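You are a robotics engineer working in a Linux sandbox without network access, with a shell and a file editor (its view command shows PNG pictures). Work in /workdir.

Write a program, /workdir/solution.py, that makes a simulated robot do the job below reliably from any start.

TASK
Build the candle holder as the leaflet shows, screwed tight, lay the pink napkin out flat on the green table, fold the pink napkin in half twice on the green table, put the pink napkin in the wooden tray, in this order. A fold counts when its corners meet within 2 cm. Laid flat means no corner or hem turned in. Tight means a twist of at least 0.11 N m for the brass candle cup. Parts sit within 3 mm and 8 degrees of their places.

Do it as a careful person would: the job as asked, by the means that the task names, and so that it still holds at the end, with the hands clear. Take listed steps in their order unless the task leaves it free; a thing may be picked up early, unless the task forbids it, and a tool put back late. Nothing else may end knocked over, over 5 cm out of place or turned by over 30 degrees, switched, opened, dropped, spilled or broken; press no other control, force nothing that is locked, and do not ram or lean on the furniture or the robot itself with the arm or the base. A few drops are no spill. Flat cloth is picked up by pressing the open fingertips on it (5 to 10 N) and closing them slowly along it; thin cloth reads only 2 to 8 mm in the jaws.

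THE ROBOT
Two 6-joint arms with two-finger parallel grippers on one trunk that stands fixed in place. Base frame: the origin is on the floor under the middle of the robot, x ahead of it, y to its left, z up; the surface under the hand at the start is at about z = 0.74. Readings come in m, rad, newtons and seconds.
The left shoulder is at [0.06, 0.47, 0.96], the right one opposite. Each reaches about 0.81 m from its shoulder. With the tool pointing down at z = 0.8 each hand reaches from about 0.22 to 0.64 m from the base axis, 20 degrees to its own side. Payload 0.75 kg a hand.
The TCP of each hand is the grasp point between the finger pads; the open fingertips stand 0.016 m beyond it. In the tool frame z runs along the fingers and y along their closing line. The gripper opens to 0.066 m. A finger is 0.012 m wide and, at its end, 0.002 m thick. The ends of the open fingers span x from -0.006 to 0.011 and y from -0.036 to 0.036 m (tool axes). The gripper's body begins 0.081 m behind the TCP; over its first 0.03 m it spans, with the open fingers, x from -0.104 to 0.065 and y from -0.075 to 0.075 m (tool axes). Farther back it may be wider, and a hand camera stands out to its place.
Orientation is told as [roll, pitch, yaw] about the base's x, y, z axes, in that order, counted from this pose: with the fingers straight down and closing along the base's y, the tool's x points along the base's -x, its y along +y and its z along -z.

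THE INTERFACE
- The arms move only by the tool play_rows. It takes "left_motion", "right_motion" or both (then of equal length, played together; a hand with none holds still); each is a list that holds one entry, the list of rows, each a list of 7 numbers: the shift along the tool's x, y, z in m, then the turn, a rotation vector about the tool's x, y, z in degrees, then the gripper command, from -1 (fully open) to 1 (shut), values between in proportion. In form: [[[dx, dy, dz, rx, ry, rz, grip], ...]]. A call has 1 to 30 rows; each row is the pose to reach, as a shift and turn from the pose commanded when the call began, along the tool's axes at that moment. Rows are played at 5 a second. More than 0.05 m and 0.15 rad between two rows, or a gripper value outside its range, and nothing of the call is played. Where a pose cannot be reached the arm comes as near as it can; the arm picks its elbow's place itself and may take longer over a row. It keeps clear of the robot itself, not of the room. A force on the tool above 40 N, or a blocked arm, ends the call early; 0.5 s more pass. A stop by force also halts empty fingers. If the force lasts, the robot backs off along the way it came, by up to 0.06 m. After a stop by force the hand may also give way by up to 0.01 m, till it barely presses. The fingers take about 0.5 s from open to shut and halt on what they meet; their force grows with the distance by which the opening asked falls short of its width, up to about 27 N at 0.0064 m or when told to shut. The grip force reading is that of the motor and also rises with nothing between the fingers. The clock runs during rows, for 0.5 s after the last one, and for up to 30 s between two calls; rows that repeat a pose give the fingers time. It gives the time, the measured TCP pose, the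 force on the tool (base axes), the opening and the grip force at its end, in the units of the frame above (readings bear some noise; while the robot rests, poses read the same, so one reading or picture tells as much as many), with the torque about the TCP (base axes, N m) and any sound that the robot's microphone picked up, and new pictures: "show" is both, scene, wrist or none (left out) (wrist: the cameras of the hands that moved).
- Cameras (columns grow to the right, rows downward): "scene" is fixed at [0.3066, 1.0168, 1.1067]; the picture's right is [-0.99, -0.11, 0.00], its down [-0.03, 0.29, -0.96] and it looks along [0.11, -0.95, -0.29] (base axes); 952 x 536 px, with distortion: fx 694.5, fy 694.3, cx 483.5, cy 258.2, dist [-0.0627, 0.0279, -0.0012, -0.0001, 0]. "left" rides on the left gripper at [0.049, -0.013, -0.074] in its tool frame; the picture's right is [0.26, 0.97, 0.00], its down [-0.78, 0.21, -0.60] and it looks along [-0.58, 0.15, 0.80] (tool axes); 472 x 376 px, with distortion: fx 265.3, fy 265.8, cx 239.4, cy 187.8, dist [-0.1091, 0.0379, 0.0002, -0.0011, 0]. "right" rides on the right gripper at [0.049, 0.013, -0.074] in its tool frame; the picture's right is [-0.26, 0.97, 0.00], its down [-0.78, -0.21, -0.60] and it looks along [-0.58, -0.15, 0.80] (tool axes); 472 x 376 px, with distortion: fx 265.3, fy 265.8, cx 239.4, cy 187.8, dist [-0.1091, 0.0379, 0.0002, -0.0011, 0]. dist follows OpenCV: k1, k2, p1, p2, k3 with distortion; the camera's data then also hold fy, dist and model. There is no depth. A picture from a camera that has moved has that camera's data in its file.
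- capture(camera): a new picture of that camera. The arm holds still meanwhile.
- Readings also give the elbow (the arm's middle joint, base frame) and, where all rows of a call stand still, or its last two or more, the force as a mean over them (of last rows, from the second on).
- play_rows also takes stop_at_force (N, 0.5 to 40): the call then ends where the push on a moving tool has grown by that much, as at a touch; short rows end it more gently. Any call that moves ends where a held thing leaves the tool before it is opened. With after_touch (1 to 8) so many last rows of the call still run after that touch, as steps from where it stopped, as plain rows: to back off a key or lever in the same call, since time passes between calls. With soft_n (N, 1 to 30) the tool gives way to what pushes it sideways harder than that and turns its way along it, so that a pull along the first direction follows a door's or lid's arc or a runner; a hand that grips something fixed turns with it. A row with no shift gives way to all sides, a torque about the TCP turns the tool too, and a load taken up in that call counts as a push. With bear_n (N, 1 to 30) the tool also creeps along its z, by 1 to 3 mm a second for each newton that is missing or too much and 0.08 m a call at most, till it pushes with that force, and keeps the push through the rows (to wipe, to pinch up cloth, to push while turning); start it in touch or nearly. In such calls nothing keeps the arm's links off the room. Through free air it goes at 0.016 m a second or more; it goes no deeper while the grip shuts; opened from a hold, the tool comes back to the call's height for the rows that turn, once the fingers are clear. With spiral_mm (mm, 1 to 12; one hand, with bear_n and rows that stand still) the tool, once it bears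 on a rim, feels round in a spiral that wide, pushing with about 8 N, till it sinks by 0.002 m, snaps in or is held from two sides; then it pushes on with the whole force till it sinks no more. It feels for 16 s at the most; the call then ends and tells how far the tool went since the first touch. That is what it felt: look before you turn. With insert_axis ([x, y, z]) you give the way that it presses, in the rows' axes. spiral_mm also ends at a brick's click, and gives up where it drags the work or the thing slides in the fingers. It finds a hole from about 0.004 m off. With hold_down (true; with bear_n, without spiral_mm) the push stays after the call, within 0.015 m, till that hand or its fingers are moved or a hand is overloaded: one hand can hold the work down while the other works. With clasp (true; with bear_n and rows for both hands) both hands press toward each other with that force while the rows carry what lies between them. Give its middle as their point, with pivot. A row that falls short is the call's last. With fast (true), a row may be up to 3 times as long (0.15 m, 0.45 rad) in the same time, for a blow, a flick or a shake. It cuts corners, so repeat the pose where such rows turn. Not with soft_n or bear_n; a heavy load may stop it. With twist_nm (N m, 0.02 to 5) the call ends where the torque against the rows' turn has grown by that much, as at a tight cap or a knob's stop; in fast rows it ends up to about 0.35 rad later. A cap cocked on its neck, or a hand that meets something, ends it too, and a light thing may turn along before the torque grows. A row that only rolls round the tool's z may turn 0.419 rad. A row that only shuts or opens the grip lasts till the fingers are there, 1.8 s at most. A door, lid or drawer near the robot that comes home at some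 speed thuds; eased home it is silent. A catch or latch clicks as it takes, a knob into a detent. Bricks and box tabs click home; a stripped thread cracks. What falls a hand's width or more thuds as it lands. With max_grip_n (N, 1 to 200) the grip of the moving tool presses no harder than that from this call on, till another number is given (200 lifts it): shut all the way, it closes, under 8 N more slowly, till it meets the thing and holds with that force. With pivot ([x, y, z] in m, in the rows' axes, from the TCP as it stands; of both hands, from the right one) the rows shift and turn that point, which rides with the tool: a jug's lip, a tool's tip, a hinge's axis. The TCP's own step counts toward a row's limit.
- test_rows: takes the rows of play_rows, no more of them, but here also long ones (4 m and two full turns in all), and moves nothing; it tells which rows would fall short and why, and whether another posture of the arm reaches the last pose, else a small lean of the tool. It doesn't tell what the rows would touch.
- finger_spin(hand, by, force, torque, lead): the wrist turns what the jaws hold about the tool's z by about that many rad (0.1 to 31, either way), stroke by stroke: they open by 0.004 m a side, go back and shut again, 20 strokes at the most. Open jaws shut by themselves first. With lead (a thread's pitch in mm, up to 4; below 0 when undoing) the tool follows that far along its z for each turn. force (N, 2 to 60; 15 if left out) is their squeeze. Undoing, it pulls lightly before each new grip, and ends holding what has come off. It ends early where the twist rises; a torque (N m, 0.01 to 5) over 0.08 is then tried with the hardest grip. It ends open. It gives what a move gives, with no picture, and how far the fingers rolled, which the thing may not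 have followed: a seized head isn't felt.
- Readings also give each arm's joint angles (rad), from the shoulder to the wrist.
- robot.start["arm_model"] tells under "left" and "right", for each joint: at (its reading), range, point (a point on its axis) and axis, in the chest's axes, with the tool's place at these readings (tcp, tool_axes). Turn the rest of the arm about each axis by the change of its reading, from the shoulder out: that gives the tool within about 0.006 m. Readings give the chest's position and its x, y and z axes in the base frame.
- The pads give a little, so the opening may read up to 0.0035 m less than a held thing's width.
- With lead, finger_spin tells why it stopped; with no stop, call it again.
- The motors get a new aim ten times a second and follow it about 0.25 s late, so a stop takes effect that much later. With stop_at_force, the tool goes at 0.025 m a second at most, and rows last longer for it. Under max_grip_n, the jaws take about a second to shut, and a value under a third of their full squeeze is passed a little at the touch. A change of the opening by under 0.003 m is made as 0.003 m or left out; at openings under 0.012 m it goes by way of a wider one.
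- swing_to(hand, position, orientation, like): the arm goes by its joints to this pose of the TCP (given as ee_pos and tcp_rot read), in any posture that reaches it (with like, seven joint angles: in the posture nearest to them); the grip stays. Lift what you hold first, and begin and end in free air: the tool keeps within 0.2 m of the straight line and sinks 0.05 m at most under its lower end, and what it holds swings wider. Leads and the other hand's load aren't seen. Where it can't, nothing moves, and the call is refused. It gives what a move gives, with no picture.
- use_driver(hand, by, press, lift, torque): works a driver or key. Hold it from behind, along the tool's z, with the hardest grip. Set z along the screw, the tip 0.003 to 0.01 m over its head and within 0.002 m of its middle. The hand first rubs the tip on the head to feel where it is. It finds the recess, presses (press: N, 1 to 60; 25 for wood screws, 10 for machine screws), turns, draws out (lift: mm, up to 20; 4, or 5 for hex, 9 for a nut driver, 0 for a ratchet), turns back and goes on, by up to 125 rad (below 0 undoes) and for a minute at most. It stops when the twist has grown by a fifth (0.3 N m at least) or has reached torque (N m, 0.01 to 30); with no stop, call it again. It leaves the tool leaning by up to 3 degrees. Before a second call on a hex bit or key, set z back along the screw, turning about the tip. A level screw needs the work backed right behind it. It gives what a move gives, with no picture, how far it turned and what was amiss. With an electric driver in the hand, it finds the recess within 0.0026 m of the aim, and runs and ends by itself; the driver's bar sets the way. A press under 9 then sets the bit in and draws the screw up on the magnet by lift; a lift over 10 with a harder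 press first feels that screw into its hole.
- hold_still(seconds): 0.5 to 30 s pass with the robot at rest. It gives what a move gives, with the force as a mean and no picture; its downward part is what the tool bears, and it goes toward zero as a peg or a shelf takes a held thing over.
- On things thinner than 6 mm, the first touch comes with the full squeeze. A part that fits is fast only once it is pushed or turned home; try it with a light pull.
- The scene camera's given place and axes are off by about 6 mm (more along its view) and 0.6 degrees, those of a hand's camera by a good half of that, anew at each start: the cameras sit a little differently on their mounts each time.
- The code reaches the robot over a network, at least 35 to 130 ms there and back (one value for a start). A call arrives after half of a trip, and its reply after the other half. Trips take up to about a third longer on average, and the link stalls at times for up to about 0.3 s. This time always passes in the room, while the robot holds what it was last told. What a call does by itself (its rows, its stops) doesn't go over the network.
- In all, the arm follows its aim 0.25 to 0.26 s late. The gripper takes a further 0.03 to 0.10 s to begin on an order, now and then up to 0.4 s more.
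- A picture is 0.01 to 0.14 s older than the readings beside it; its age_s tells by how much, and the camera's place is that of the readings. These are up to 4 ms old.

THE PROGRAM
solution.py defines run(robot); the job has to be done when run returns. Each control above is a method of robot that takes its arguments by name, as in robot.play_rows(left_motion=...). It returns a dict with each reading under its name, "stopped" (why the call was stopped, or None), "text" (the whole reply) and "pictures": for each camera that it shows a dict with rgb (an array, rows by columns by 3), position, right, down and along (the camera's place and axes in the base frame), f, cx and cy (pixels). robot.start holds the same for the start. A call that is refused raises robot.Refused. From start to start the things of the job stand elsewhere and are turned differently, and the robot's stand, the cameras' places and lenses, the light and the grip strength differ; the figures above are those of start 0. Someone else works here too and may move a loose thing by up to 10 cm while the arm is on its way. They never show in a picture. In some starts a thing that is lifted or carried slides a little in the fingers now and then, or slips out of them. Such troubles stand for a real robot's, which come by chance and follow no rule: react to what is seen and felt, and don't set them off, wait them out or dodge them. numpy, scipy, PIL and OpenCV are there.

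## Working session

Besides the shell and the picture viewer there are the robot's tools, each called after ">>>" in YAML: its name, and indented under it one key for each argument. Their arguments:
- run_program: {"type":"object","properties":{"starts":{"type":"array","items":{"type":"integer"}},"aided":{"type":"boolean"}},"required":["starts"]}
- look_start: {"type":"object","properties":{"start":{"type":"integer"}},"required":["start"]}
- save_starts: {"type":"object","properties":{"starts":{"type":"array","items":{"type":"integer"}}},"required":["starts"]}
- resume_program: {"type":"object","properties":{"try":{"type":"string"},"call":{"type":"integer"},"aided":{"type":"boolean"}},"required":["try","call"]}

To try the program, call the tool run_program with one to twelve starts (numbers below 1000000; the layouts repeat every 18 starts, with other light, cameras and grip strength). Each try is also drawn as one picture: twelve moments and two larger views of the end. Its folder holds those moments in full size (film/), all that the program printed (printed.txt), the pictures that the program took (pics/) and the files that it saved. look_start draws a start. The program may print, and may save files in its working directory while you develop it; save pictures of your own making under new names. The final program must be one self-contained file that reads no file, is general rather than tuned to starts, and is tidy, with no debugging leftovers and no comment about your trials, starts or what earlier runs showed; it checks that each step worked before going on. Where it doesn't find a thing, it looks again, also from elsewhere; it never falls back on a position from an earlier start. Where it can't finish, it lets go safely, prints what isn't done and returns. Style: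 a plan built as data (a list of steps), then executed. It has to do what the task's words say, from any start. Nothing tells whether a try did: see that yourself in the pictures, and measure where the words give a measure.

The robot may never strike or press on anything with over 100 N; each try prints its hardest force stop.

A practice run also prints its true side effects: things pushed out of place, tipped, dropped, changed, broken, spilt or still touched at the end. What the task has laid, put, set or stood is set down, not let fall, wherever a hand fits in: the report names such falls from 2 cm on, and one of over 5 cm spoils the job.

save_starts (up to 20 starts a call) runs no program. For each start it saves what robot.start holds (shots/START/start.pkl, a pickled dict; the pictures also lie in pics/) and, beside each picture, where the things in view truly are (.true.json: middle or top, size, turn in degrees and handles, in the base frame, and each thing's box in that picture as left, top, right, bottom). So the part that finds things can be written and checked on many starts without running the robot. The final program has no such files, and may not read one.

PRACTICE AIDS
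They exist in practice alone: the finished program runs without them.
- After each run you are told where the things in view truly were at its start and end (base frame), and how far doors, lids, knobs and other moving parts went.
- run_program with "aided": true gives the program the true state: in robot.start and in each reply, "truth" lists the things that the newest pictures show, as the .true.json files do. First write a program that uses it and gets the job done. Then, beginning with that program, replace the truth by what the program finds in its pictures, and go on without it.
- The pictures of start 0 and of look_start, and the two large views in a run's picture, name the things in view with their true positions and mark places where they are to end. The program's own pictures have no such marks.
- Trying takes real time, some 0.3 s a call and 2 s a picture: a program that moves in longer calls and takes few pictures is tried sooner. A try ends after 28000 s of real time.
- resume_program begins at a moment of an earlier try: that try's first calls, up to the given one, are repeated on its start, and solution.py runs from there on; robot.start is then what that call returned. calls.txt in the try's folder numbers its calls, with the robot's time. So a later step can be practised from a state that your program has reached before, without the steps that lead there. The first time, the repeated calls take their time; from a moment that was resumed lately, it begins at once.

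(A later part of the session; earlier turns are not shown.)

```bash
cd /workdir; wc -l src/*.py; cat src/65_napkin.py
```

```text
   149 src/10_geometry.py
   396 src/20_robot.py
    80 src/25_planning.py
   240 src/30_calibration.py
    91 src/40_seeing.py
   244 src/50_parts_seeing.py
   455 src/55_holder.py
   163 src/60_napkin_seeing.py
   435 src/65_napkin.py
    58 src/80_plan.py
  2311 total
# --------------------------------------------------------------------------------------------
# Laying out, folding and putting away the napkin
# --------------------------------------------------------------------------------------------

NEAR, FAR = -1, 1       # the hem by which the napkin is swept out
HEM_GAP = 0.05          # of the fingers as they pinch a hem
HEM_SPAN = 0.208        # of the hands as they hold a hem taut
HEM_DROP = 0.28         # how far the napkin then hangs down, about
FOLD_DROP = 0.142       # and how far it hangs from a crease
CREASE_SPAN = 0.286     # of the hands as they pinch the first crease
SHORT_SPAN = -0.118     # and the second, for which they swap sides
TAUT = 0.012            # they draw a crease out by this much
EMPTY = 0.0008          # shut fingers read less than this if they hold no cloth
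WEDGED = 0.0075         # and more than this if a crease stands crosswise between them


def drawn_back(arm, pose, height, way):
    """A pose raised, and moved toward the arm's shoulder but not over the stand."""
    pos = pose[0] + np.r_[-way * toward(arm.bearing(pose[0])), height]
    return np.maximum(pos, [min(pose[0][0], 0.26), -np.inf, -np.inf]), pose[1]


def square(centre, angle):
    """The corners of the napkin lying flat, in the order of Napkin.quad."""
    return centre + SIDE / 2 * np.array([(-1, 1), (-1, -1), (1, -1), (1, 1)]) @ turn(UP * angle)[:2, :2].T


class Folder:
    """Both hands' work on the napkin."""

    def __init__(self, body, room, views):
        self.body, self.room = body, room
        self.napkin = Napkin(views, room.map.outline(grown(room.map.anywhere(is_pink) & ~room.map.anywhere(is_table), 2)).mean(0), 0.18)
        self.swept = [FAR]      # the hems by which it has been swept out
        self.closed = None      # the heading from its middle to its closed corner, once it is folded twice
        self.site = None        # the centre and heading of the square where it is laid out

    # Seeing

    def look(self, centre=None):
        """See the napkin anew from both sides, and from more places until it shows whole."""
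        body, centre, views, napkin = self.body, self.napkin.centre if centre is None else centre, [], None
        for back, yaw, lean, aside in ((0.04, 1.8, 0.3, 0), (0.16, 1.2, -0.15, 0), (0.04, 1.8, 0.3, -0.2), (0.04, 1.8, 0.3, 0.2)):
            x, y = np.clip(centre + [0, aside], (0.39, -0.12), (0.5, 0.12))
            body.travel({arm: (at((x - back, y + 0.24 * arm.side), 0.31), attitude(-yaw * arm.side, lean)) for arm in body.arms}, grip=-1)
            views += [body.view(arm) for arm in body.arms]
            try:
                napkin = Napkin(views, centre)
            except Again:
                centre = np.array([x, y])
                continue
            centre = napkin.centre
            if napkin.whole:
                break
        if not napkin:
            raise Failed("the napkin is not to be seen")
        self.napkin = napkin
        dev_look(self)
        return napkin

    def look_at_tray(self):
        """Views of the tray from two sides."""
        arm, centre, views = self.body.right, self.room.tray[0] if self.room.tray else np.array([0.48, -0.33]), []
        for yaw in (0.9, -0.6):
            self.body.travel({arm: arm.reaching(at(centre - 0.08 * toward(yaw), 0.26), attitude(yaw, -0.2))}, grip=-1)
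            views.append(self.body.view(arm))
        return views, centre

    def find_tray(self):
        tray = find_tray(*self.look_at_tray())
        say("W tray", tray, self.room.tray, self.body.robot.truth.get("wooden tray", {}).get("centre"))
        self.room.tray = tray or self.room.tray
        if not self.room.tray:
            raise Again("the tray is not to be seen")

    # Planning

    def plan(self, stations, stiffness=0.3):
        """The cost and the poses for these stations, clear of all that stands on the table."""
        boxes = [Box(box.middle, box.axes, box.half + 0.008) for box in self.room.boxes()]
        return plan_hands(stations, [TABLE] + boxes, stiffness)

    def sites(self, half, run_up, easiest, work):
        """Centres and headings where a rectangle has room and the hands can do their work, the best first.

        The run-up lies beyond its side along the heading. The search starts from the sites that suit the
        arms best, each as x, y and heading. For a site, work gives the lists of stations that must be in reach.
        """
        ranked = []
        for (x, y, angle), dx, dy, swing in itertools.product(easiest, range(-2, 8), range(-5, 9), range(-2, 3)):
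            site = np.array([x + 0.0125 * dx, y + 0.016 * dy]), angle + 0.1 * swing
            room, edge = self.room.clearance(*site, half)
            if room > 0.004 and edge > 0.015:
                beyond = self.room.clearance(site[0] + toward(site[1]) * half[0], site[1], (run_up, half[1] - 0.02))[0]
                tight = max(0.035 - room, 0) + max(0.03 - edge, 0) + 0.3 * max(0.01 - beyond, 0)
                ranked.append((tight + 0.007 * norm([dx, dy, swing]), site))
        for _, site in sorted(ranked, key=lambda entry: entry[0])[:250]:
            if all(self.plan(job[::-1])[1] for job in work(site)):
                yield site

    def hem_stations(self, site, hem, span):
        """For the hands that hold a hem: to let the napkin hang, trail it over the site and spread the hem."""
        centre, angle = site
        steps = [(-0.21, HEM_DROP + 0.04, 0, 0.6), (-0.21, HEM_DROP + 0.02, 0, 0.6), (-0.14, HEM_DROP, 0, 0.6),
                 (-0.06, HEM_DROP - 0.025, 0, 0.6), (0.03, 0.13, 0, 0.3), (0.12, 0.02, 0, 0),
                 (0.123, 0.001, -0.026, 0), (0.157, 0.001, HEM_GAP + 0.037, 0)]
        return [in_line(self.body.arms, centre + toward(angle) * hem * way, across(toward(angle)), max(span + wider, 0.175),
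                        height, angle + math.pi / 2, 0, slack) for way, height, wider, slack in steps]

    def corner_stations(self, corners, diagonal):
        """For shut fingers just inside the ends of one diagonal, of corners in the order of Napkin.quad."""
        left, right = corners[[0, 2] if diagonal else [3, 1]]
        return in_line(self.body.arms, (left + right) / 2, unit(left - right), norm(left - right) - 0.03, 0.001, math.pi / 2, 0, 0.6)

    def crease_stations(self, site, span, steps):
        """For the hands that hold a crease across a site's heading. A span below zero swaps the hands."""
        centre, angle = site
        return [in_line(self.body.arms, centre + toward(angle) * way, across(toward(angle)), span, height, angle, tilt, slack)
                for way, height, tilt, slack in steps]

    def lifting(self, site, span):
        """Stations to take a crease and lift it."""
        return (self.crease_stations(site, span, [(0, 0.001, 0, 0)])
                + self.crease_stations(site, span + math.copysign(TAUT, span), [(0, FOLD_DROP + 0.03, 0, 0.9)]))

    def laying(self, site, span):
        """Stations to trail the hanging halves over a site and lay their crease along its side."""
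        return self.crease_stations(site, span + math.copysign(TAUT, span), [(0.15, FOLD_DROP + 0.028, 0, 0.9), (0.14, FOLD_DROP + 0.01, 0, 0.9),
                                                 (0.04, FOLD_DROP - 0.035, 0.25, 0.9), (-0.055, 0.013, 0.5, 0.3)])

    # Moving

    def onto_line(self, arm, pose):
        """The pose just below an arm's hand, shifted so that the nearest white line runs midway between its fingers."""
        way = unit(pose[1][:2, 1])
        offset = line_offset(self.body.view(arm), (pose[0] + TIP * pose[1][:, 2])[:2], way)
        say("W line", arm.name, (offset * way).round(4))
        return pose[0] + np.r_[offset * way, 0], pose[1]

    def come_down(self, poses, gap, press, astride=False):
        """Bring the fingertips down on the cloth from above, astride a white line if asked, and press; an idle hand is parked."""
        body = self.body
        body.travel({arm: drawn_back(arm, poses[arm], 0.16, 0.07) if arm in poses else park_pose(arm) for arm in body.arms})
        body.move({arm: [drawn_back(arm, pose, 0.14, 0.02), raised(pose, 0.025)] for arm, pose in poses.items()}, grip=grip_for(gap))
        if astride:
            poses.update({arm: self.onto_line(arm, pose) for arm, pose in poses.items()})
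        goals, astray = dict(poses), list(poses)
        for _ in range(4 if astride else 1):
            for arm in astray if _ else ():
                poses[arm] = poses[arm][0] + (goals[arm][0] - arm.pos) * [0.8, 0.8, 0], poses[arm][1]
            body.move({arm: [raised(poses[arm], 0.008)] for arm in astray}, speed=0.05)
            body.follow({arm: [raised(poses[arm], 0.003)] + [poses[arm]] * 3 for arm in astray}, press=[0, 0, press / 2, press])
            astray = [arm for arm in astray if abs((goals[arm][0] - arm.pos) @ arm.rot[:, 1]) > 0.0018]
            if astride: say("W e", [(1000 * (arm.pos - goals[arm][0]) @ arm.rot).round(1) for arm in poses])
            if not astray:
                break

    def rise(self, arms, shift=(0, 0)):
        """Lift the hands off the cloth and apart."""
        self.body.move({arm: [(arm.pos + np.r_[shift, 0.05], arm.rot)] for arm in arms}, speed=0.1)
        self.body.move({arm: [drawn_back(arm, arm.pose, 0.09, 0.02), drawn_back(arm, arm.pose, 0.11, 0.07)] for arm in arms})

    def gather(self, arms, wide, narrow):
        """Close the fingers slowly from one gap to another."""
        widths = np.arange(wide - 0.004, max(narrow - 0.001, 0.0125), -0.004)
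        if narrow:
            self.body.still(arms, [grip_for(width) for width in widths])
        elif self.body.still(arms, [grip_for(width) for width in widths] + [1, 1]):
            self.body.still(arms, [1, 1])

    def pinch(self, poses, gap, press, astride=False, ease=0.0):
        """Pinch up the cloth under the fingertips, and make sure that each hand has it.

        Fingers that stop pressing at the gap ease, and only then shut, also get the layer beneath.
        """
        body = self.body
        self.come_down(poses, gap, press, astride)
        f = [round(arm.force[2]) for arm in poses]
        self.gather(poses, gap, ease)
        body.follow({arm: [pose, pose, raised(pose, 0.002), raised(pose, 0.004)] for arm, pose in poses.items()}, press=[press / 2, press / 4, 0, 0])
        if ease:
            self.gather(poses, ease, 0)
        w = [arm.width for arm in poses]
        if astride: [body.view(arm) for arm in poses]
        if ease and max(w) > WEDGED:
            self.release(poses)
            raise Again("the layers have wedged between the fingers")
        body.move({arm: [raised(pose, 0.025)] for arm, pose in poses.items()}, speed=0.08)
        say("W pinch", f, w, [arm.width for arm in poses])
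        if min(arm.width for arm in poses) < EMPTY:
            body.move({arm: [raised(pose, 0.008)] for arm, pose in poses.items()}, speed=0.08)
            self.release(poses)
            raise Again("the fingers have not got the napkin")

    def carry(self, path, speed, rest=0):
        """Carry the cloth through a list of {arm: pose}. Tells whether each hand still has it."""
        if self.body.move(legs(path), speed=speed, rest=rest):
            self.body.move(legs(path[-1:]), speed=speed)
        say("W carried", [arm.width for arm in path[0]], dev_corners(self.body))
        return min(arm.width for arm in path[0]) > EMPTY

    def release(self, arms, shift=(0, 0)):
        self.body.still(arms, [grip_for(0.02), grip_for(0.033)])
        self.rise(arms, shift)

    def drag(self, start, end, gap=0, press=2.5, speed=0.06):
        """Press the fingers on the cloth and slide it over the table."""
        self.come_down(start, gap, press)
        say("W down", [(1000 * (arm.pos - pose[0])).round() for arm, pose in start.items()], [arm.force.round() for arm in start])
        for _ in range(3):
            self.body.move(legs([end]), speed=speed, press=press)
            say("W slid", [(1000 * (arm.pos - pose[0])).round() for arm, pose in end.items()], [arm.force.round() for arm in start])
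            if max(norm((pose[0] - arm.pos)[:2]) for arm, pose in end.items()) < 0.004:
                break
        self.rise(end)

    def tug(self, places, shift):
        """Slide the napkin with one hand, by the first of these places where a hand can do that."""
        for xy in places:
            poses = min((self.plan([{arm: Station(at(xy + share * shift, 0.001), math.pi / 2, 0, 0.6)} for share in (0, 1)])
                         for arm in self.body.arms), key=lambda plan: plan[0])[1]
            if poses:
                say("W tug", xy, shift)
                return self.drag(*poses)
        raise Failed("the napkin is out of reach")

    # Steps

    def uncover(self):
        """Pull the napkin off any part that lies under it."""
        for part in PARTS:
            xy = self.room.places[part]
            for _ in range(3):
                cloth = self.napkin.map.xy[self.napkin.map.anywhere(is_pink) & grown(self.napkin.mask, -5)]
                far = np.linalg.norm(cloth - xy, axis=1)
                if far.min() > part.radius + 0.003:
                    break
                way = unit(self.napkin.centre - xy)
                order = np.argsort(np.linalg.norm(cloth - xy - way * (part.radius + 0.03), axis=1))
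                self.tug(cloth[order[:3000:300]], 0.06 * way)
                self.look()
        self.body.travel({arm: park_pose(arm) for arm in self.body.arms})

    def choose_site(self):
        """Find the square where the napkin is to be laid out."""
        def work(site):
            return ([self.hem_stations(site, hem, HEM_SPAN) for hem in (NEAR, FAR)]
                    + [[self.corner_stations(square(*site), diagonal)] for diagonal in (0, 1)])

        self.site = next(self.sites((SIDE / 2, SIDE / 2), 0.05, [(0.412, 0, 0)], work), None)
        say("W site", self.site)
        if not self.site:
            raise Failed("there is no room to lay out the napkin")

    def plan_sweep(self):
        """The likeliest hem whose ends the hands can reach, and the poses to take it and sweep the napkin out; or None."""
        arms, napkin, (centre, angle) = self.body.arms, self.napkin, self.site
        stale = {hem: 0.6 * (self.swept[-1] == hem) + 3 * (self.swept[-2:] == [hem] * 2) for hem in (NEAR, FAR)}
        hems = sorted((stale[hem] - score, hem, first, last) for hem in stale for score, first, last in napkin.hems(hem * toward(angle)))
        level = angle + math.pi / 2
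        for (cost, hem, first, last), swing in itertools.product(hems, (0, 0.3, 0.6)):
            places, lines = np.stack([napkin.spot(first + 30), napkin.spot(last - 30)][::-hem], 1)
            middle, chord = places.mean(0), places[0] - places[1]
            turned = wrap(heading(chord) - level)
            askew = turned + np.array([wrap(heading(hem * line) - heading(chord)) for line in lines])
            askew -= np.clip(askew, -swing, swing)
            stations = [{arm: Station(at(xy, 0.001), level + own) for arm, xy, own in zip(arms, places, askew)}]
            if not self.plan(stations)[1]:
                continue
            span = np.clip((last - first) * napkin.map.step - 0.095, 0.175, HEM_SPAN)
            start, end = middle - 0.015 * hem * toward(angle + turned), (middle + centre - 0.21 * hem * toward(angle)) / 2
            for share, slack in ((0, 0.45), (0.5, 0.6), (1, 0.6)):
                wide = span + (1 - share) * min(norm(chord) + 0.02 - span, 0)
                stations.append(in_line(arms, start + share * (end - start), toward(level + (1 - share) * turned), wide, 0.07 + 0.2 * share, 0, 0, slack))
                for arm, own in zip(arms, askew):
                    stations[-1][arm].closing = level + (1 - share) * (own + turned) / 2
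            poses = self.plan(stations + self.hem_stations(self.site, hem, span))[1]
            if poses:
                say("W sweep", hem, last - first, swing, round(turned, 2), round(-cost, 2), *places)
                for arm, own in zip(arms, askew):      # a leaning hand holds the pinched ridge up or down
                    ridge = poses[0][arm][1].T @ np.r_[across(hem * toward(level + own)), 0]
                    for held in poses[-7:-4]:
                        held[arm] = raised(held[arm], -0.032 * (held[arm][1] @ ridge)[2])
                return hem, poses
        return None

    def sweep(self, hem, poses):
        """Lift the napkin by a hem, trail it over the table, and spread that hem as the fingers open."""
        body, (down, spread) = self.body, poses[-2:]
        self.pinch(poses[0], HEM_GAP, 7)
        self.swept.append(hem)
        self.carry(poses[1:-6], 0.15, rest=3)
        self.carry(poses[-6:-2], 0.14)
        self.carry([down], 0.05)
        body.follow({arm: [pose] * 2 for arm, pose in down.items()}, press=[1, 2])
        body.follow({arm: [between(down[arm], spread[arm], k / 8) for k in range(1, 9)] for arm in body.arms},
                    grip=[grip_for(width) for width in np.minimum(0.014 + 0.0072 * np.arange(8), 0.05)], press=2)
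        self.rise(body.arms)

    def square_up(self):
        """Draw the ends of the slacker diagonal out to where they belong."""
        quad, (centre, angle) = self.napkin.quad, self.site
        spokes = quad - quad.mean(0)
        own = heading([dot(spokes, square(0, 0)).sum(), dot(spokes, square(0, math.pi / 2)).sum()])
        diagonal = int(self.napkin.diagonals.argmin() == 0)
        for share in (0.2, 0.6, 1.0):
            site = quad.mean(0) + share * (centre - quad.mean(0)), own + share * (angle - own)
            poses = self.plan([self.corner_stations(corners, diagonal) for corners in (quad, square(*site))])[1]
            if poses and (min(self.room.clearance(*site, (SIDE / 2, SIDE / 2))) > 0.008 or share == 1):
                say("W square", diagonal, share, site)
                return self.drag(*poses)

    def lay_flat(self):
        """Sweep the napkin out by one hem after another, and draw it square, until it lies flat."""
        napkin = self.look()
        for _ in range(16):
            if sweep := self.plan_sweep():
                self.sweep(*sweep)
            else:
                inner = napkin.rim[::40] + 0.02 * unit(napkin.centre - napkin.rim[::40])
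                way = unit(self.site[0] - napkin.centre)
                self.tug(inner[np.argsort(-inner @ way)], 0.1 * way)
            napkin = self.look()
            for _ in range(4):
                if napkin.is_open() and not napkin.is_flat():
                    self.square_up()
                    napkin = self.look()
            if napkin.is_flat():
                return
        raise Failed("the napkin does not come to lie flat")

    def fold(self, start, span, sites, gap, ease=0.0):
        """Pinch a crease across the heading of start, lift it so that the halves hang together, and lay them down.

        They go onto that site where the hands change their lean least; it is returned.
        """
        plans = []
        for site in itertools.islice(sites, 25):
            midway = (start[0] + site[0] + 0.15 * toward(site[1])) / 2, start[1] + wrap(site[1] - start[1]) / 2
            cost, poses = self.plan(self.lifting(start, span) + self.lifting(midway, span)[1:] + self.laying(site, span), 60)
            if poses:
                plans.append((cost + 0.005 * len(plans), poses, site))
        if not plans:
            raise Undone("the napkin lies out of reach for folding")
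        _, poses, site = min(plans, key=lambda plan: plan[0])
        say("W fold", start, site, round(span, 3), [[round(math.asin(p[arm][1][2, 0] / math.hypot(p[arm][1][2, 0], p[arm][1][2, 2])), 1) for p in poses] for arm in self.body.arms])
        self.pinch(poses[0], gap, 7, True, ease)
        self.carry([{arm: between(poses[0][arm], poses[1][arm], 0.35) for arm in self.body.arms}], 0.1)
        [self.body.view(arm) for arm in self.body.arms]
        self.carry(poses[1:-2], 0.12, rest=3)
        say("W taut", [arm.force for arm in self.body.arms], round(1000 * norm(self.body.left.tip - self.body.right.tip)))
        [self.body.view(arm) for arm in self.body.arms]
        self.carry(poses[-2:], 0.12)
        self.release(self.body.arms, -0.015 * toward(site[1]))
        return site

    def fold_once(self):
        """Fold the far half onto the near one, and lay them aslant, so that both hands reach the next crease."""
        def work(site):
            return ([self.lifting((site[0] + [0.004, stray], site[1] + math.pi / 2), SHORT_SPAN) for stray in (-0.014, 0.014)]
                    + [self.laying(site, CREASE_SPAN)])

        if not self.napkin.is_flat():
            raise Undone("the napkin does not lie flat")
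        near_left, near_right, far_right, far_left = quad = self.napkin.quad
        line = unit(near_left + far_left - near_right - far_right)
        middle = np.mean(self.napkin.chord(quad.mean(0), line), 0)
        sites = self.sites((SIDE / 4, SIDE / 2), 0.06, [(0.395, 0.07, 0.28)], work)
        gap = [0.05, 0.056][dev_variant(self.body) % 2]
        site = self.fold((middle, heading(line) - math.pi / 2), CREASE_SPAN, sites, gap, (gap - 0.035) * (dev_variant(self.body) // 2))
        if not self.look(site[0]).is_folded(SIDE / 2, SIDE):
            raise Undone("the halves of the napkin do not meet")

    def stretch(self):
        """Draw out the ridge that a pinch has left across the napkin, once it is folded in half."""
        napkin = self.look()
        way = across(toward(napkin.angle))
        ends = napkin.chord(napkin.centre + 0.02 * toward(napkin.angle), way)
        poses = self.plan([in_line(self.body.arms, np.mean(ends, 0), way, length - 0.04, 0.001, napkin.angle + math.pi / 2, 0, 0.6)
                           for length in (norm(ends[1] - ends[0]), SIDE + 0.006)])[1]
        if poses:
            self.drag(*poses, press=4)
            self.look()

    def fold_again(self):
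        """Fold both layers in half, and lay them with their closed corner toward the tray, in reach of the right hand."""
        def work(site):
            lead = site[1] + 0.75 * math.pi
            return [[{self.body.right: Station(at(site[0] + 0.085 * toward(lead) + 0.008, 0.001), lead + math.pi / 2)}], self.laying(site, SHORT_SPAN)]

        napkin = self.napkin
        if not napkin.is_folded(SIDE / 2, SIDE) or napkin.sizes[0] > napkin.sizes[1]:
            raise Undone("the napkin does not lie folded in half")
        middle = napkin.chord(napkin.centre, toward(napkin.angle))[1] - (0.018 - SHORT_SPAN / 2) * toward(napkin.angle)
        sites = self.sites((SIDE / 4, SIDE / 4), 0.07, [(0.39, 0, math.pi - 0.2)], work)
        gap = [0.05, 0.056][dev_variant(self.body) % 2]
        site = self.fold((middle, napkin.angle + math.pi / 2), SHORT_SPAN, sites, gap, gap - 0.035)
        self.closed = site[1] + 0.75 * math.pi
        if not self.look(site[0]).is_folded(SIDE / 2, SIDE / 2):
            say("W NOT FOLDED")

    def plan_carry(self):
        """Poses to draw the folded napkin by its closed corner along a curve, over the tray's rim and into a corner of it."""
        arm, napkin, (centre, angle) = self.body.right, self.napkin, self.room.tray
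        lead = self.closed + wrap(4 * (napkin.angle + math.pi / 4 - self.closed)) / 4
        start = napkin.rim[(napkin.rim @ toward(lead)).argmax()] - 0.028 * toward(lead)
        share, plans = np.linspace(0, 1, 41), []
        for way, swing in itertools.product(angle - math.pi * np.array([0.75, 0.25]), (0, -0.4, 0.4, -0.8, 0.8)):
            end = centre + 0.085 * toward(way)
            knots = [start, start + 0.08 * toward(lead), end - 0.2 * toward(way), end]
            curve = sum(math.comb(3, k) * np.outer(share ** k * (1 - share) ** (3 - k), knot) for k, knot in enumerate(knots))
            headings = np.unwrap([heading(step) for step in np.gradient(curve, axis=0)])
            gone = np.r_[0, np.cumsum(np.linalg.norm(np.diff(curve, axis=0), axis=1))]
            heights = np.minimum(np.minimum(0.001 + 0.8 * gone, 0.08), 0.016 + 0.6 * (gone[-1] - gone))
            path = list(zip(curve, heights, headings))[::4] + [(end, TRAY_FLOOR + 0.002, headings[-1])]
            cost, poses = self.plan([{arm: Station(at(xy, height), turned + swing + math.pi / 2, 0, 0.45 * (height > 0.02))} for xy, height, turned in path], 3)
            if poses:
                plans.append((cost + np.abs(np.diff(headings)).sum() + 2 * abs(swing), poses, way))
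        if not plans:
            raise Failed("the folded napkin is out of reach")
        say("W carry kind", round(lead, 2), [(round(float(p[0]), 2), round(float(p[2]), 2)) for p in sorted(plans, key=lambda p: p[0])[:2]])
        return min(plans, key=lambda plan: plan[0])[1]

    def put_in_tray(self):
        arm, poses = self.body.right, self.plan_carry()
        self.pinch(poses[0], 0.045, 9)
        self.carry(poses[1:3], 0.1)
        self.carry(poses[3:5], 0.1)
        self.carry(poses[5:-1], 0.1)
        self.body.follow({arm: [poses[-1][arm]] * 2}, press=[1, 2])
        self.body.still([arm], [grip_for(width) for width in np.linspace(0.014, 0.05, 6)])
        self.rise([arm])
        views, centre = self.look_at_tray()
        self.napkin = Napkin(views, centre)
        dev_look(self)
```

```bash
cd /workdir; cat src/60_napkin_seeing.py; cat src/80_plan.py
```

```text
# --------------------------------------------------------------------------------------------
# Seeing the napkin
# --------------------------------------------------------------------------------------------

SIDE = 0.32             # of the napkin
CHECK = 0.04            # the spacing of its white lines


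def line_offset(view, xy, way):
    """How far in this direction from a place the nearest white line across it runs, or 0 if none shows."""
    offsets, along = np.arange(-0.017, 0.0171, 0.0005), np.arange(-0.03, 0.03, 0.001)
    places = xy + offsets[:, None, None] * way + along[:, None] * across(way)
    points = np.dstack([places, np.full(places.shape[:2], TABLE_Z + 0.003)])
    tint = view.sample(view.tint, points)
    good = (view.sample(view.free.astype(np.float32), points) > 0.99) & is_cloth(tint)
    good = good.mean(0) > 0.95
    if good.sum() < 8:
        return 0.0
    red = np.convolve(np.median(tint[:, good, 0], 1), np.ones(9) / 9, "valid")
    return offsets[4 + red.argmin()] if np.median(red) - red.min() > 0.05 else 0.0


class Corner:
    """A corner of the napkin's outline, with the directions of its two sides: the second lies left of the first."""

    def __init__(self, xy, first, second, index):
        self.xy, self.first, self.second, self.index = xy, first, second, index
        self.score = 0.0


class Napkin:
    """The napkin as it lies, from views of the hands' cameras."""

    def __init__(self, views, centre, half=0.3):
        self.map = top = Map(views, centre, half)
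        pink = grown(grown(top.anywhere(is_pink), -2), 9)
        mask = grown(grown(pink & is_cloth(top.tint), 3), -3)
        mask = grown(grown(mask, -2), 2)
        if mask.sum() < 3000:
            raise Again("the napkin is not in view")
        self.rim = top.outline(mask)
        self.mask = np.zeros(mask.shape, np.uint8)
        cv2.fillPoly(self.mask, [np.round((self.rim - top.origin)[:, ::-1] / top.step).astype(np.int32)], 1)
        self.area = self.mask.sum() * top.step ** 2
        self.centre = top.xy[self.mask > 0].mean(0)
        self.whole = top.read(grown(top.known, -3), self.rim).mean() > 0.99
        self.corners = self.find_corners()
        self.quad = self.find_quad()
        self.middle, self.angle, self.sizes = fit_rectangle(self.rim)

    def bend(self, steps):
        """How far the rim turns to the left at each of its places, over this many steps to either side."""
        ahead, behind = np.roll(self.rim, -steps, 0) - self.rim, self.rim - np.roll(self.rim, steps, 0)
        return wrap(np.arctan2(ahead[:, 1], ahead[:, 0]) - np.arctan2(behind[:, 1], behind[:, 0]))

    def find_quad(self):
        """The four places on the rim that span most: near left, near right, far right and far left."""
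        quad = self.rim[(self.rim @ [[-1, -1, 1, 1], [1, -1, -1, 1]]).argmax(0)]
        for k in list(range(4)) * 3:
            quad[k] = self.rim[(self.rim @ across(quad[k - 1] - quad[k - 3])).argmax()]
        return np.roll(quad, -int((quad @ [-1, 1]).argmax()), 0)

    def hems(self, way):
        """The likeliest ends of a hem that faces this way, or of a sound one beside it: a score and two steps along the rim."""
        count = len(self.rim)
        worth, sound = 0.5 * np.clip(self.bend(28), 0, 1.5), np.zeros(count, bool)
        for corner in self.corners:
            worth[corner.index] += 0.1 + corner.score
            sound[corner.index] = corner.score > 0.45
        ends = np.union1d(np.arange(0, count, 14), [corner.index for corner in self.corners]).astype(int)
        first, last = (grid.ravel() for grid in np.meshgrid(ends, ends))
        steps = (last - first) % count
        length, facing = steps * self.map.step, unit(self.rim[last] - self.rim[first]) @ across(way)
        sound = sound[first] & sound[last] & (np.abs(length - SIDE + 0.005) < 0.025) & (facing > -0.25)
        score = worth[first] + worth[last] + 2 * facing - 0.5 * ((length - 0.3) / 0.07) ** 2 + 1.8 * sound
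        order = np.argsort(-score)
        order = order[(sound | ((length > 0.18) & (length < 0.42) & (facing > 0.3)))[order]][:60]
        return list(zip(score[order], first[order], first[order] + steps[order]))

    def spot(self, step):
        """A place just inside the rim at this step along it, and the rim's direction there."""
        before, here, after = self.rim[(step + np.array([-18, 0, 18])) % len(self.rim)]
        return here + 0.01 * across(unit(after - before)), unit(after - before)

    @property
    def sides(self):
        return np.linalg.norm(self.quad - np.roll(self.quad, 1, 0), axis=1)

    @property
    def diagonals(self):
        return np.linalg.norm(self.quad[:2] - self.quad[2:], axis=1)

    @property
    def missing(self):
        """How far short the outline stays of each place where two of its sides would meet."""
        ends = [int(np.linalg.norm(self.rim - corner, axis=1).argmin()) for corner in self.quad]
        gaps = []
        for end in ends:
            lines = []
            for way in (1, -1):
                points = self.rim[(end + way * np.arange(45, 130)) % len(self.rim)]
                lines.append((points.mean(0), np.linalg.svd(points - points.mean(0), full_matrices=False)[2][0]))
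            (a, first), (b, second) = lines
            meeting = a + first * np.linalg.lstsq(np.c_[first, -second], b - a, rcond=None)[0][0]
            gaps.append(np.linalg.norm(self.rim - meeting, axis=1).min())
        return np.array(gaps)

    def chord(self, xy, way):
        """The ends of the straight cut through the napkin that passes this place in this direction."""
        steps = np.arange(-0.25, 0.25, 0.001)
        places = xy + steps[:, None, None] * way + np.linspace(-0.02, 0.02, 9)[:, None] * across(way)
        inside = steps[self.map.read(self.mask, places).mean(1) > 0.5]
        return xy + inside[0] * way, xy + inside[-1] * way

    def is_open(self):
        """Whether it is spread so far that all four corners show."""
        return self.area > 0.88 * SIDE ** 2 and sum(corner.score > 0.12 for corner in self.corners) >= 4

    def is_flat(self):
        """A corner or hem that is turned in would blunt the outline, or shorten a side or a diagonal."""
        return (self.is_open() and self.area > 0.95 * SIDE ** 2 and self.missing.max() < 0.0145
                and self.sides.min() > SIDE - 0.024 and self.diagonals.min() > 1.414 * SIDE - 0.02)

    def is_folded(self, *sizes):
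        """Whether it fills a rectangle of about these sizes. Layers that do not meet would cover more."""
        spare = np.sort(self.sizes) - sorted(sizes)
        return -0.015 < spare.min() and spare.max() < 0.028 and abs(self.area - math.prod(sizes)) < 0.0026

    def find_corners(self):
        """The sharp turns of the outline, scored by how much they look like a true corner lying flat."""
        rim, bend, corners = self.rim, self.bend(18), []
        peak = bend >= np.max([np.roll(bend, k) for k in range(-12, 13)], 0)
        for index in np.flatnonzero(peak & (bend > 0.7)):
            lines = []
            for way in (1, -1):
                points = rim[(index + way * np.arange(5, 34)) % len(rim)]
                direction = np.linalg.svd(points - points.mean(0), full_matrices=False)[2][0]
                lines.append((points.mean(0), direction * np.sign(direction @ (points[-1] - points[0]))))
            (a, first), (b, second) = lines
            xy = rim[index]
            if across(first) @ second > 0.6:
                xy = a + first * np.linalg.solve(np.c_[first, -second], b - a)[0]
            corner = Corner(xy if norm(xy - rim[index]) < 0.01 else rim[index], first, second, index)
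            corner.score = self.likeness(corner) * math.exp(-(first @ second / 0.4) ** 2)
            corners.append(corner)
        return sorted(corners, key=lambda corner: -corner.score)

    def likeness(self, corner):
        """How well the white lines near a corner run along both of its sides, as they do at a hem."""
        steps = np.arange(0.002, 0.056, 0.002)
        u, v = np.meshgrid(steps, steps, indexing="ij")
        places = corner.xy + u[..., None] * corner.first + v[..., None] * corner.second
        best = 0.0
        for tint, seen in zip(self.map.tints, self.map.seen):
            white = -np.clip(self.map.read(tint[..., 0], places), 0.15, 0.55)
            if self.map.read(seen, places).mean() < 0.97 or white.std() < 1e-4:
                continue
            lines = [np.exp(-(((steps - shift + CHECK / 2) % CHECK - CHECK / 2) / 0.0035) ** 2)
                     for shift in np.arange(-0.002, 0.008, 0.002)]
            for a in lines:
                for b in lines:
                    best = max(best, np.corrcoef(np.maximum.outer(a, b).ravel(), white.ravel())[0, 1])
        return best
# --------------------------------------------------------------------------------------------
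# The plan
# --------------------------------------------------------------------------------------------

@dataclasses.dataclass(eq=False)
class Step:
    """One step of the job. Its action checks its own result and raises if that is amiss."""

    name: str
    action: object
    recover: object         # what is done before another try
    undone: str = None      # the step to go back to when the work so far no longer holds
    tries: int = 8


def make_plan(builder, folder):
    build, relook, flat = builder.recover, folder.look, "lay the napkin out flat"
    return [Step("pull the napkin off the parts", folder.uncover, relook),
            Step("set the foot where there is room", builder.set_foot, build),
            Step("find the stud", builder.look_at_holder, build),
            Step("put the leaf collar on the stud", functools.partial(builder.thread, COLLAR), build),
            Step("put the berry ring on the stud", functools.partial(builder.thread, RING), build),
            Step("put the drip dish on the stud", functools.partial(builder.thread, DISH), build),
            Step("screw the candle cup tight", builder.screw_cup, build),
            Step("move the holder out of the way", builder.clear_holder, build),
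            Step("stand the candle in its cup", builder.stand_candle, build),
            Step("find room for the napkin", folder.choose_site, relook),
            Step(flat, folder.lay_flat, None),
            Step("fold the napkin in half", folder.fold_once, relook, flat),
            Step("fold the napkin in half again", folder.fold_again, folder.stretch, flat),
            Step("find the tray", folder.find_tray, None),
            Step("put the napkin in the tray", folder.put_in_tray, relook, flat)]


def execute(plan):
    """Do the steps in their order, trying again after a mishap. Returns the steps that are not done."""
    names, mishaps, index, mend = [step.name for step in plan], dict.fromkeys(plan, 0), 0, None
    while index < len(plan):
        step = plan[index]
        say("W STEP", step.name)
        try:
            if mend:
                mend()
            step.action()
            index, mend = index + 1, None
        except Failed as trouble:
            say("W AGAIN", trouble)
            print(f"{step.name}: {trouble}")
            mishaps[step] += 1
            if not isinstance(trouble, Again) or mishaps[step] == step.tries:
                break
            if isinstance(trouble, Undone):
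                index, mend = names.index(step.undone), None
            else:
                mend = step.recover
    return names[index:]
```

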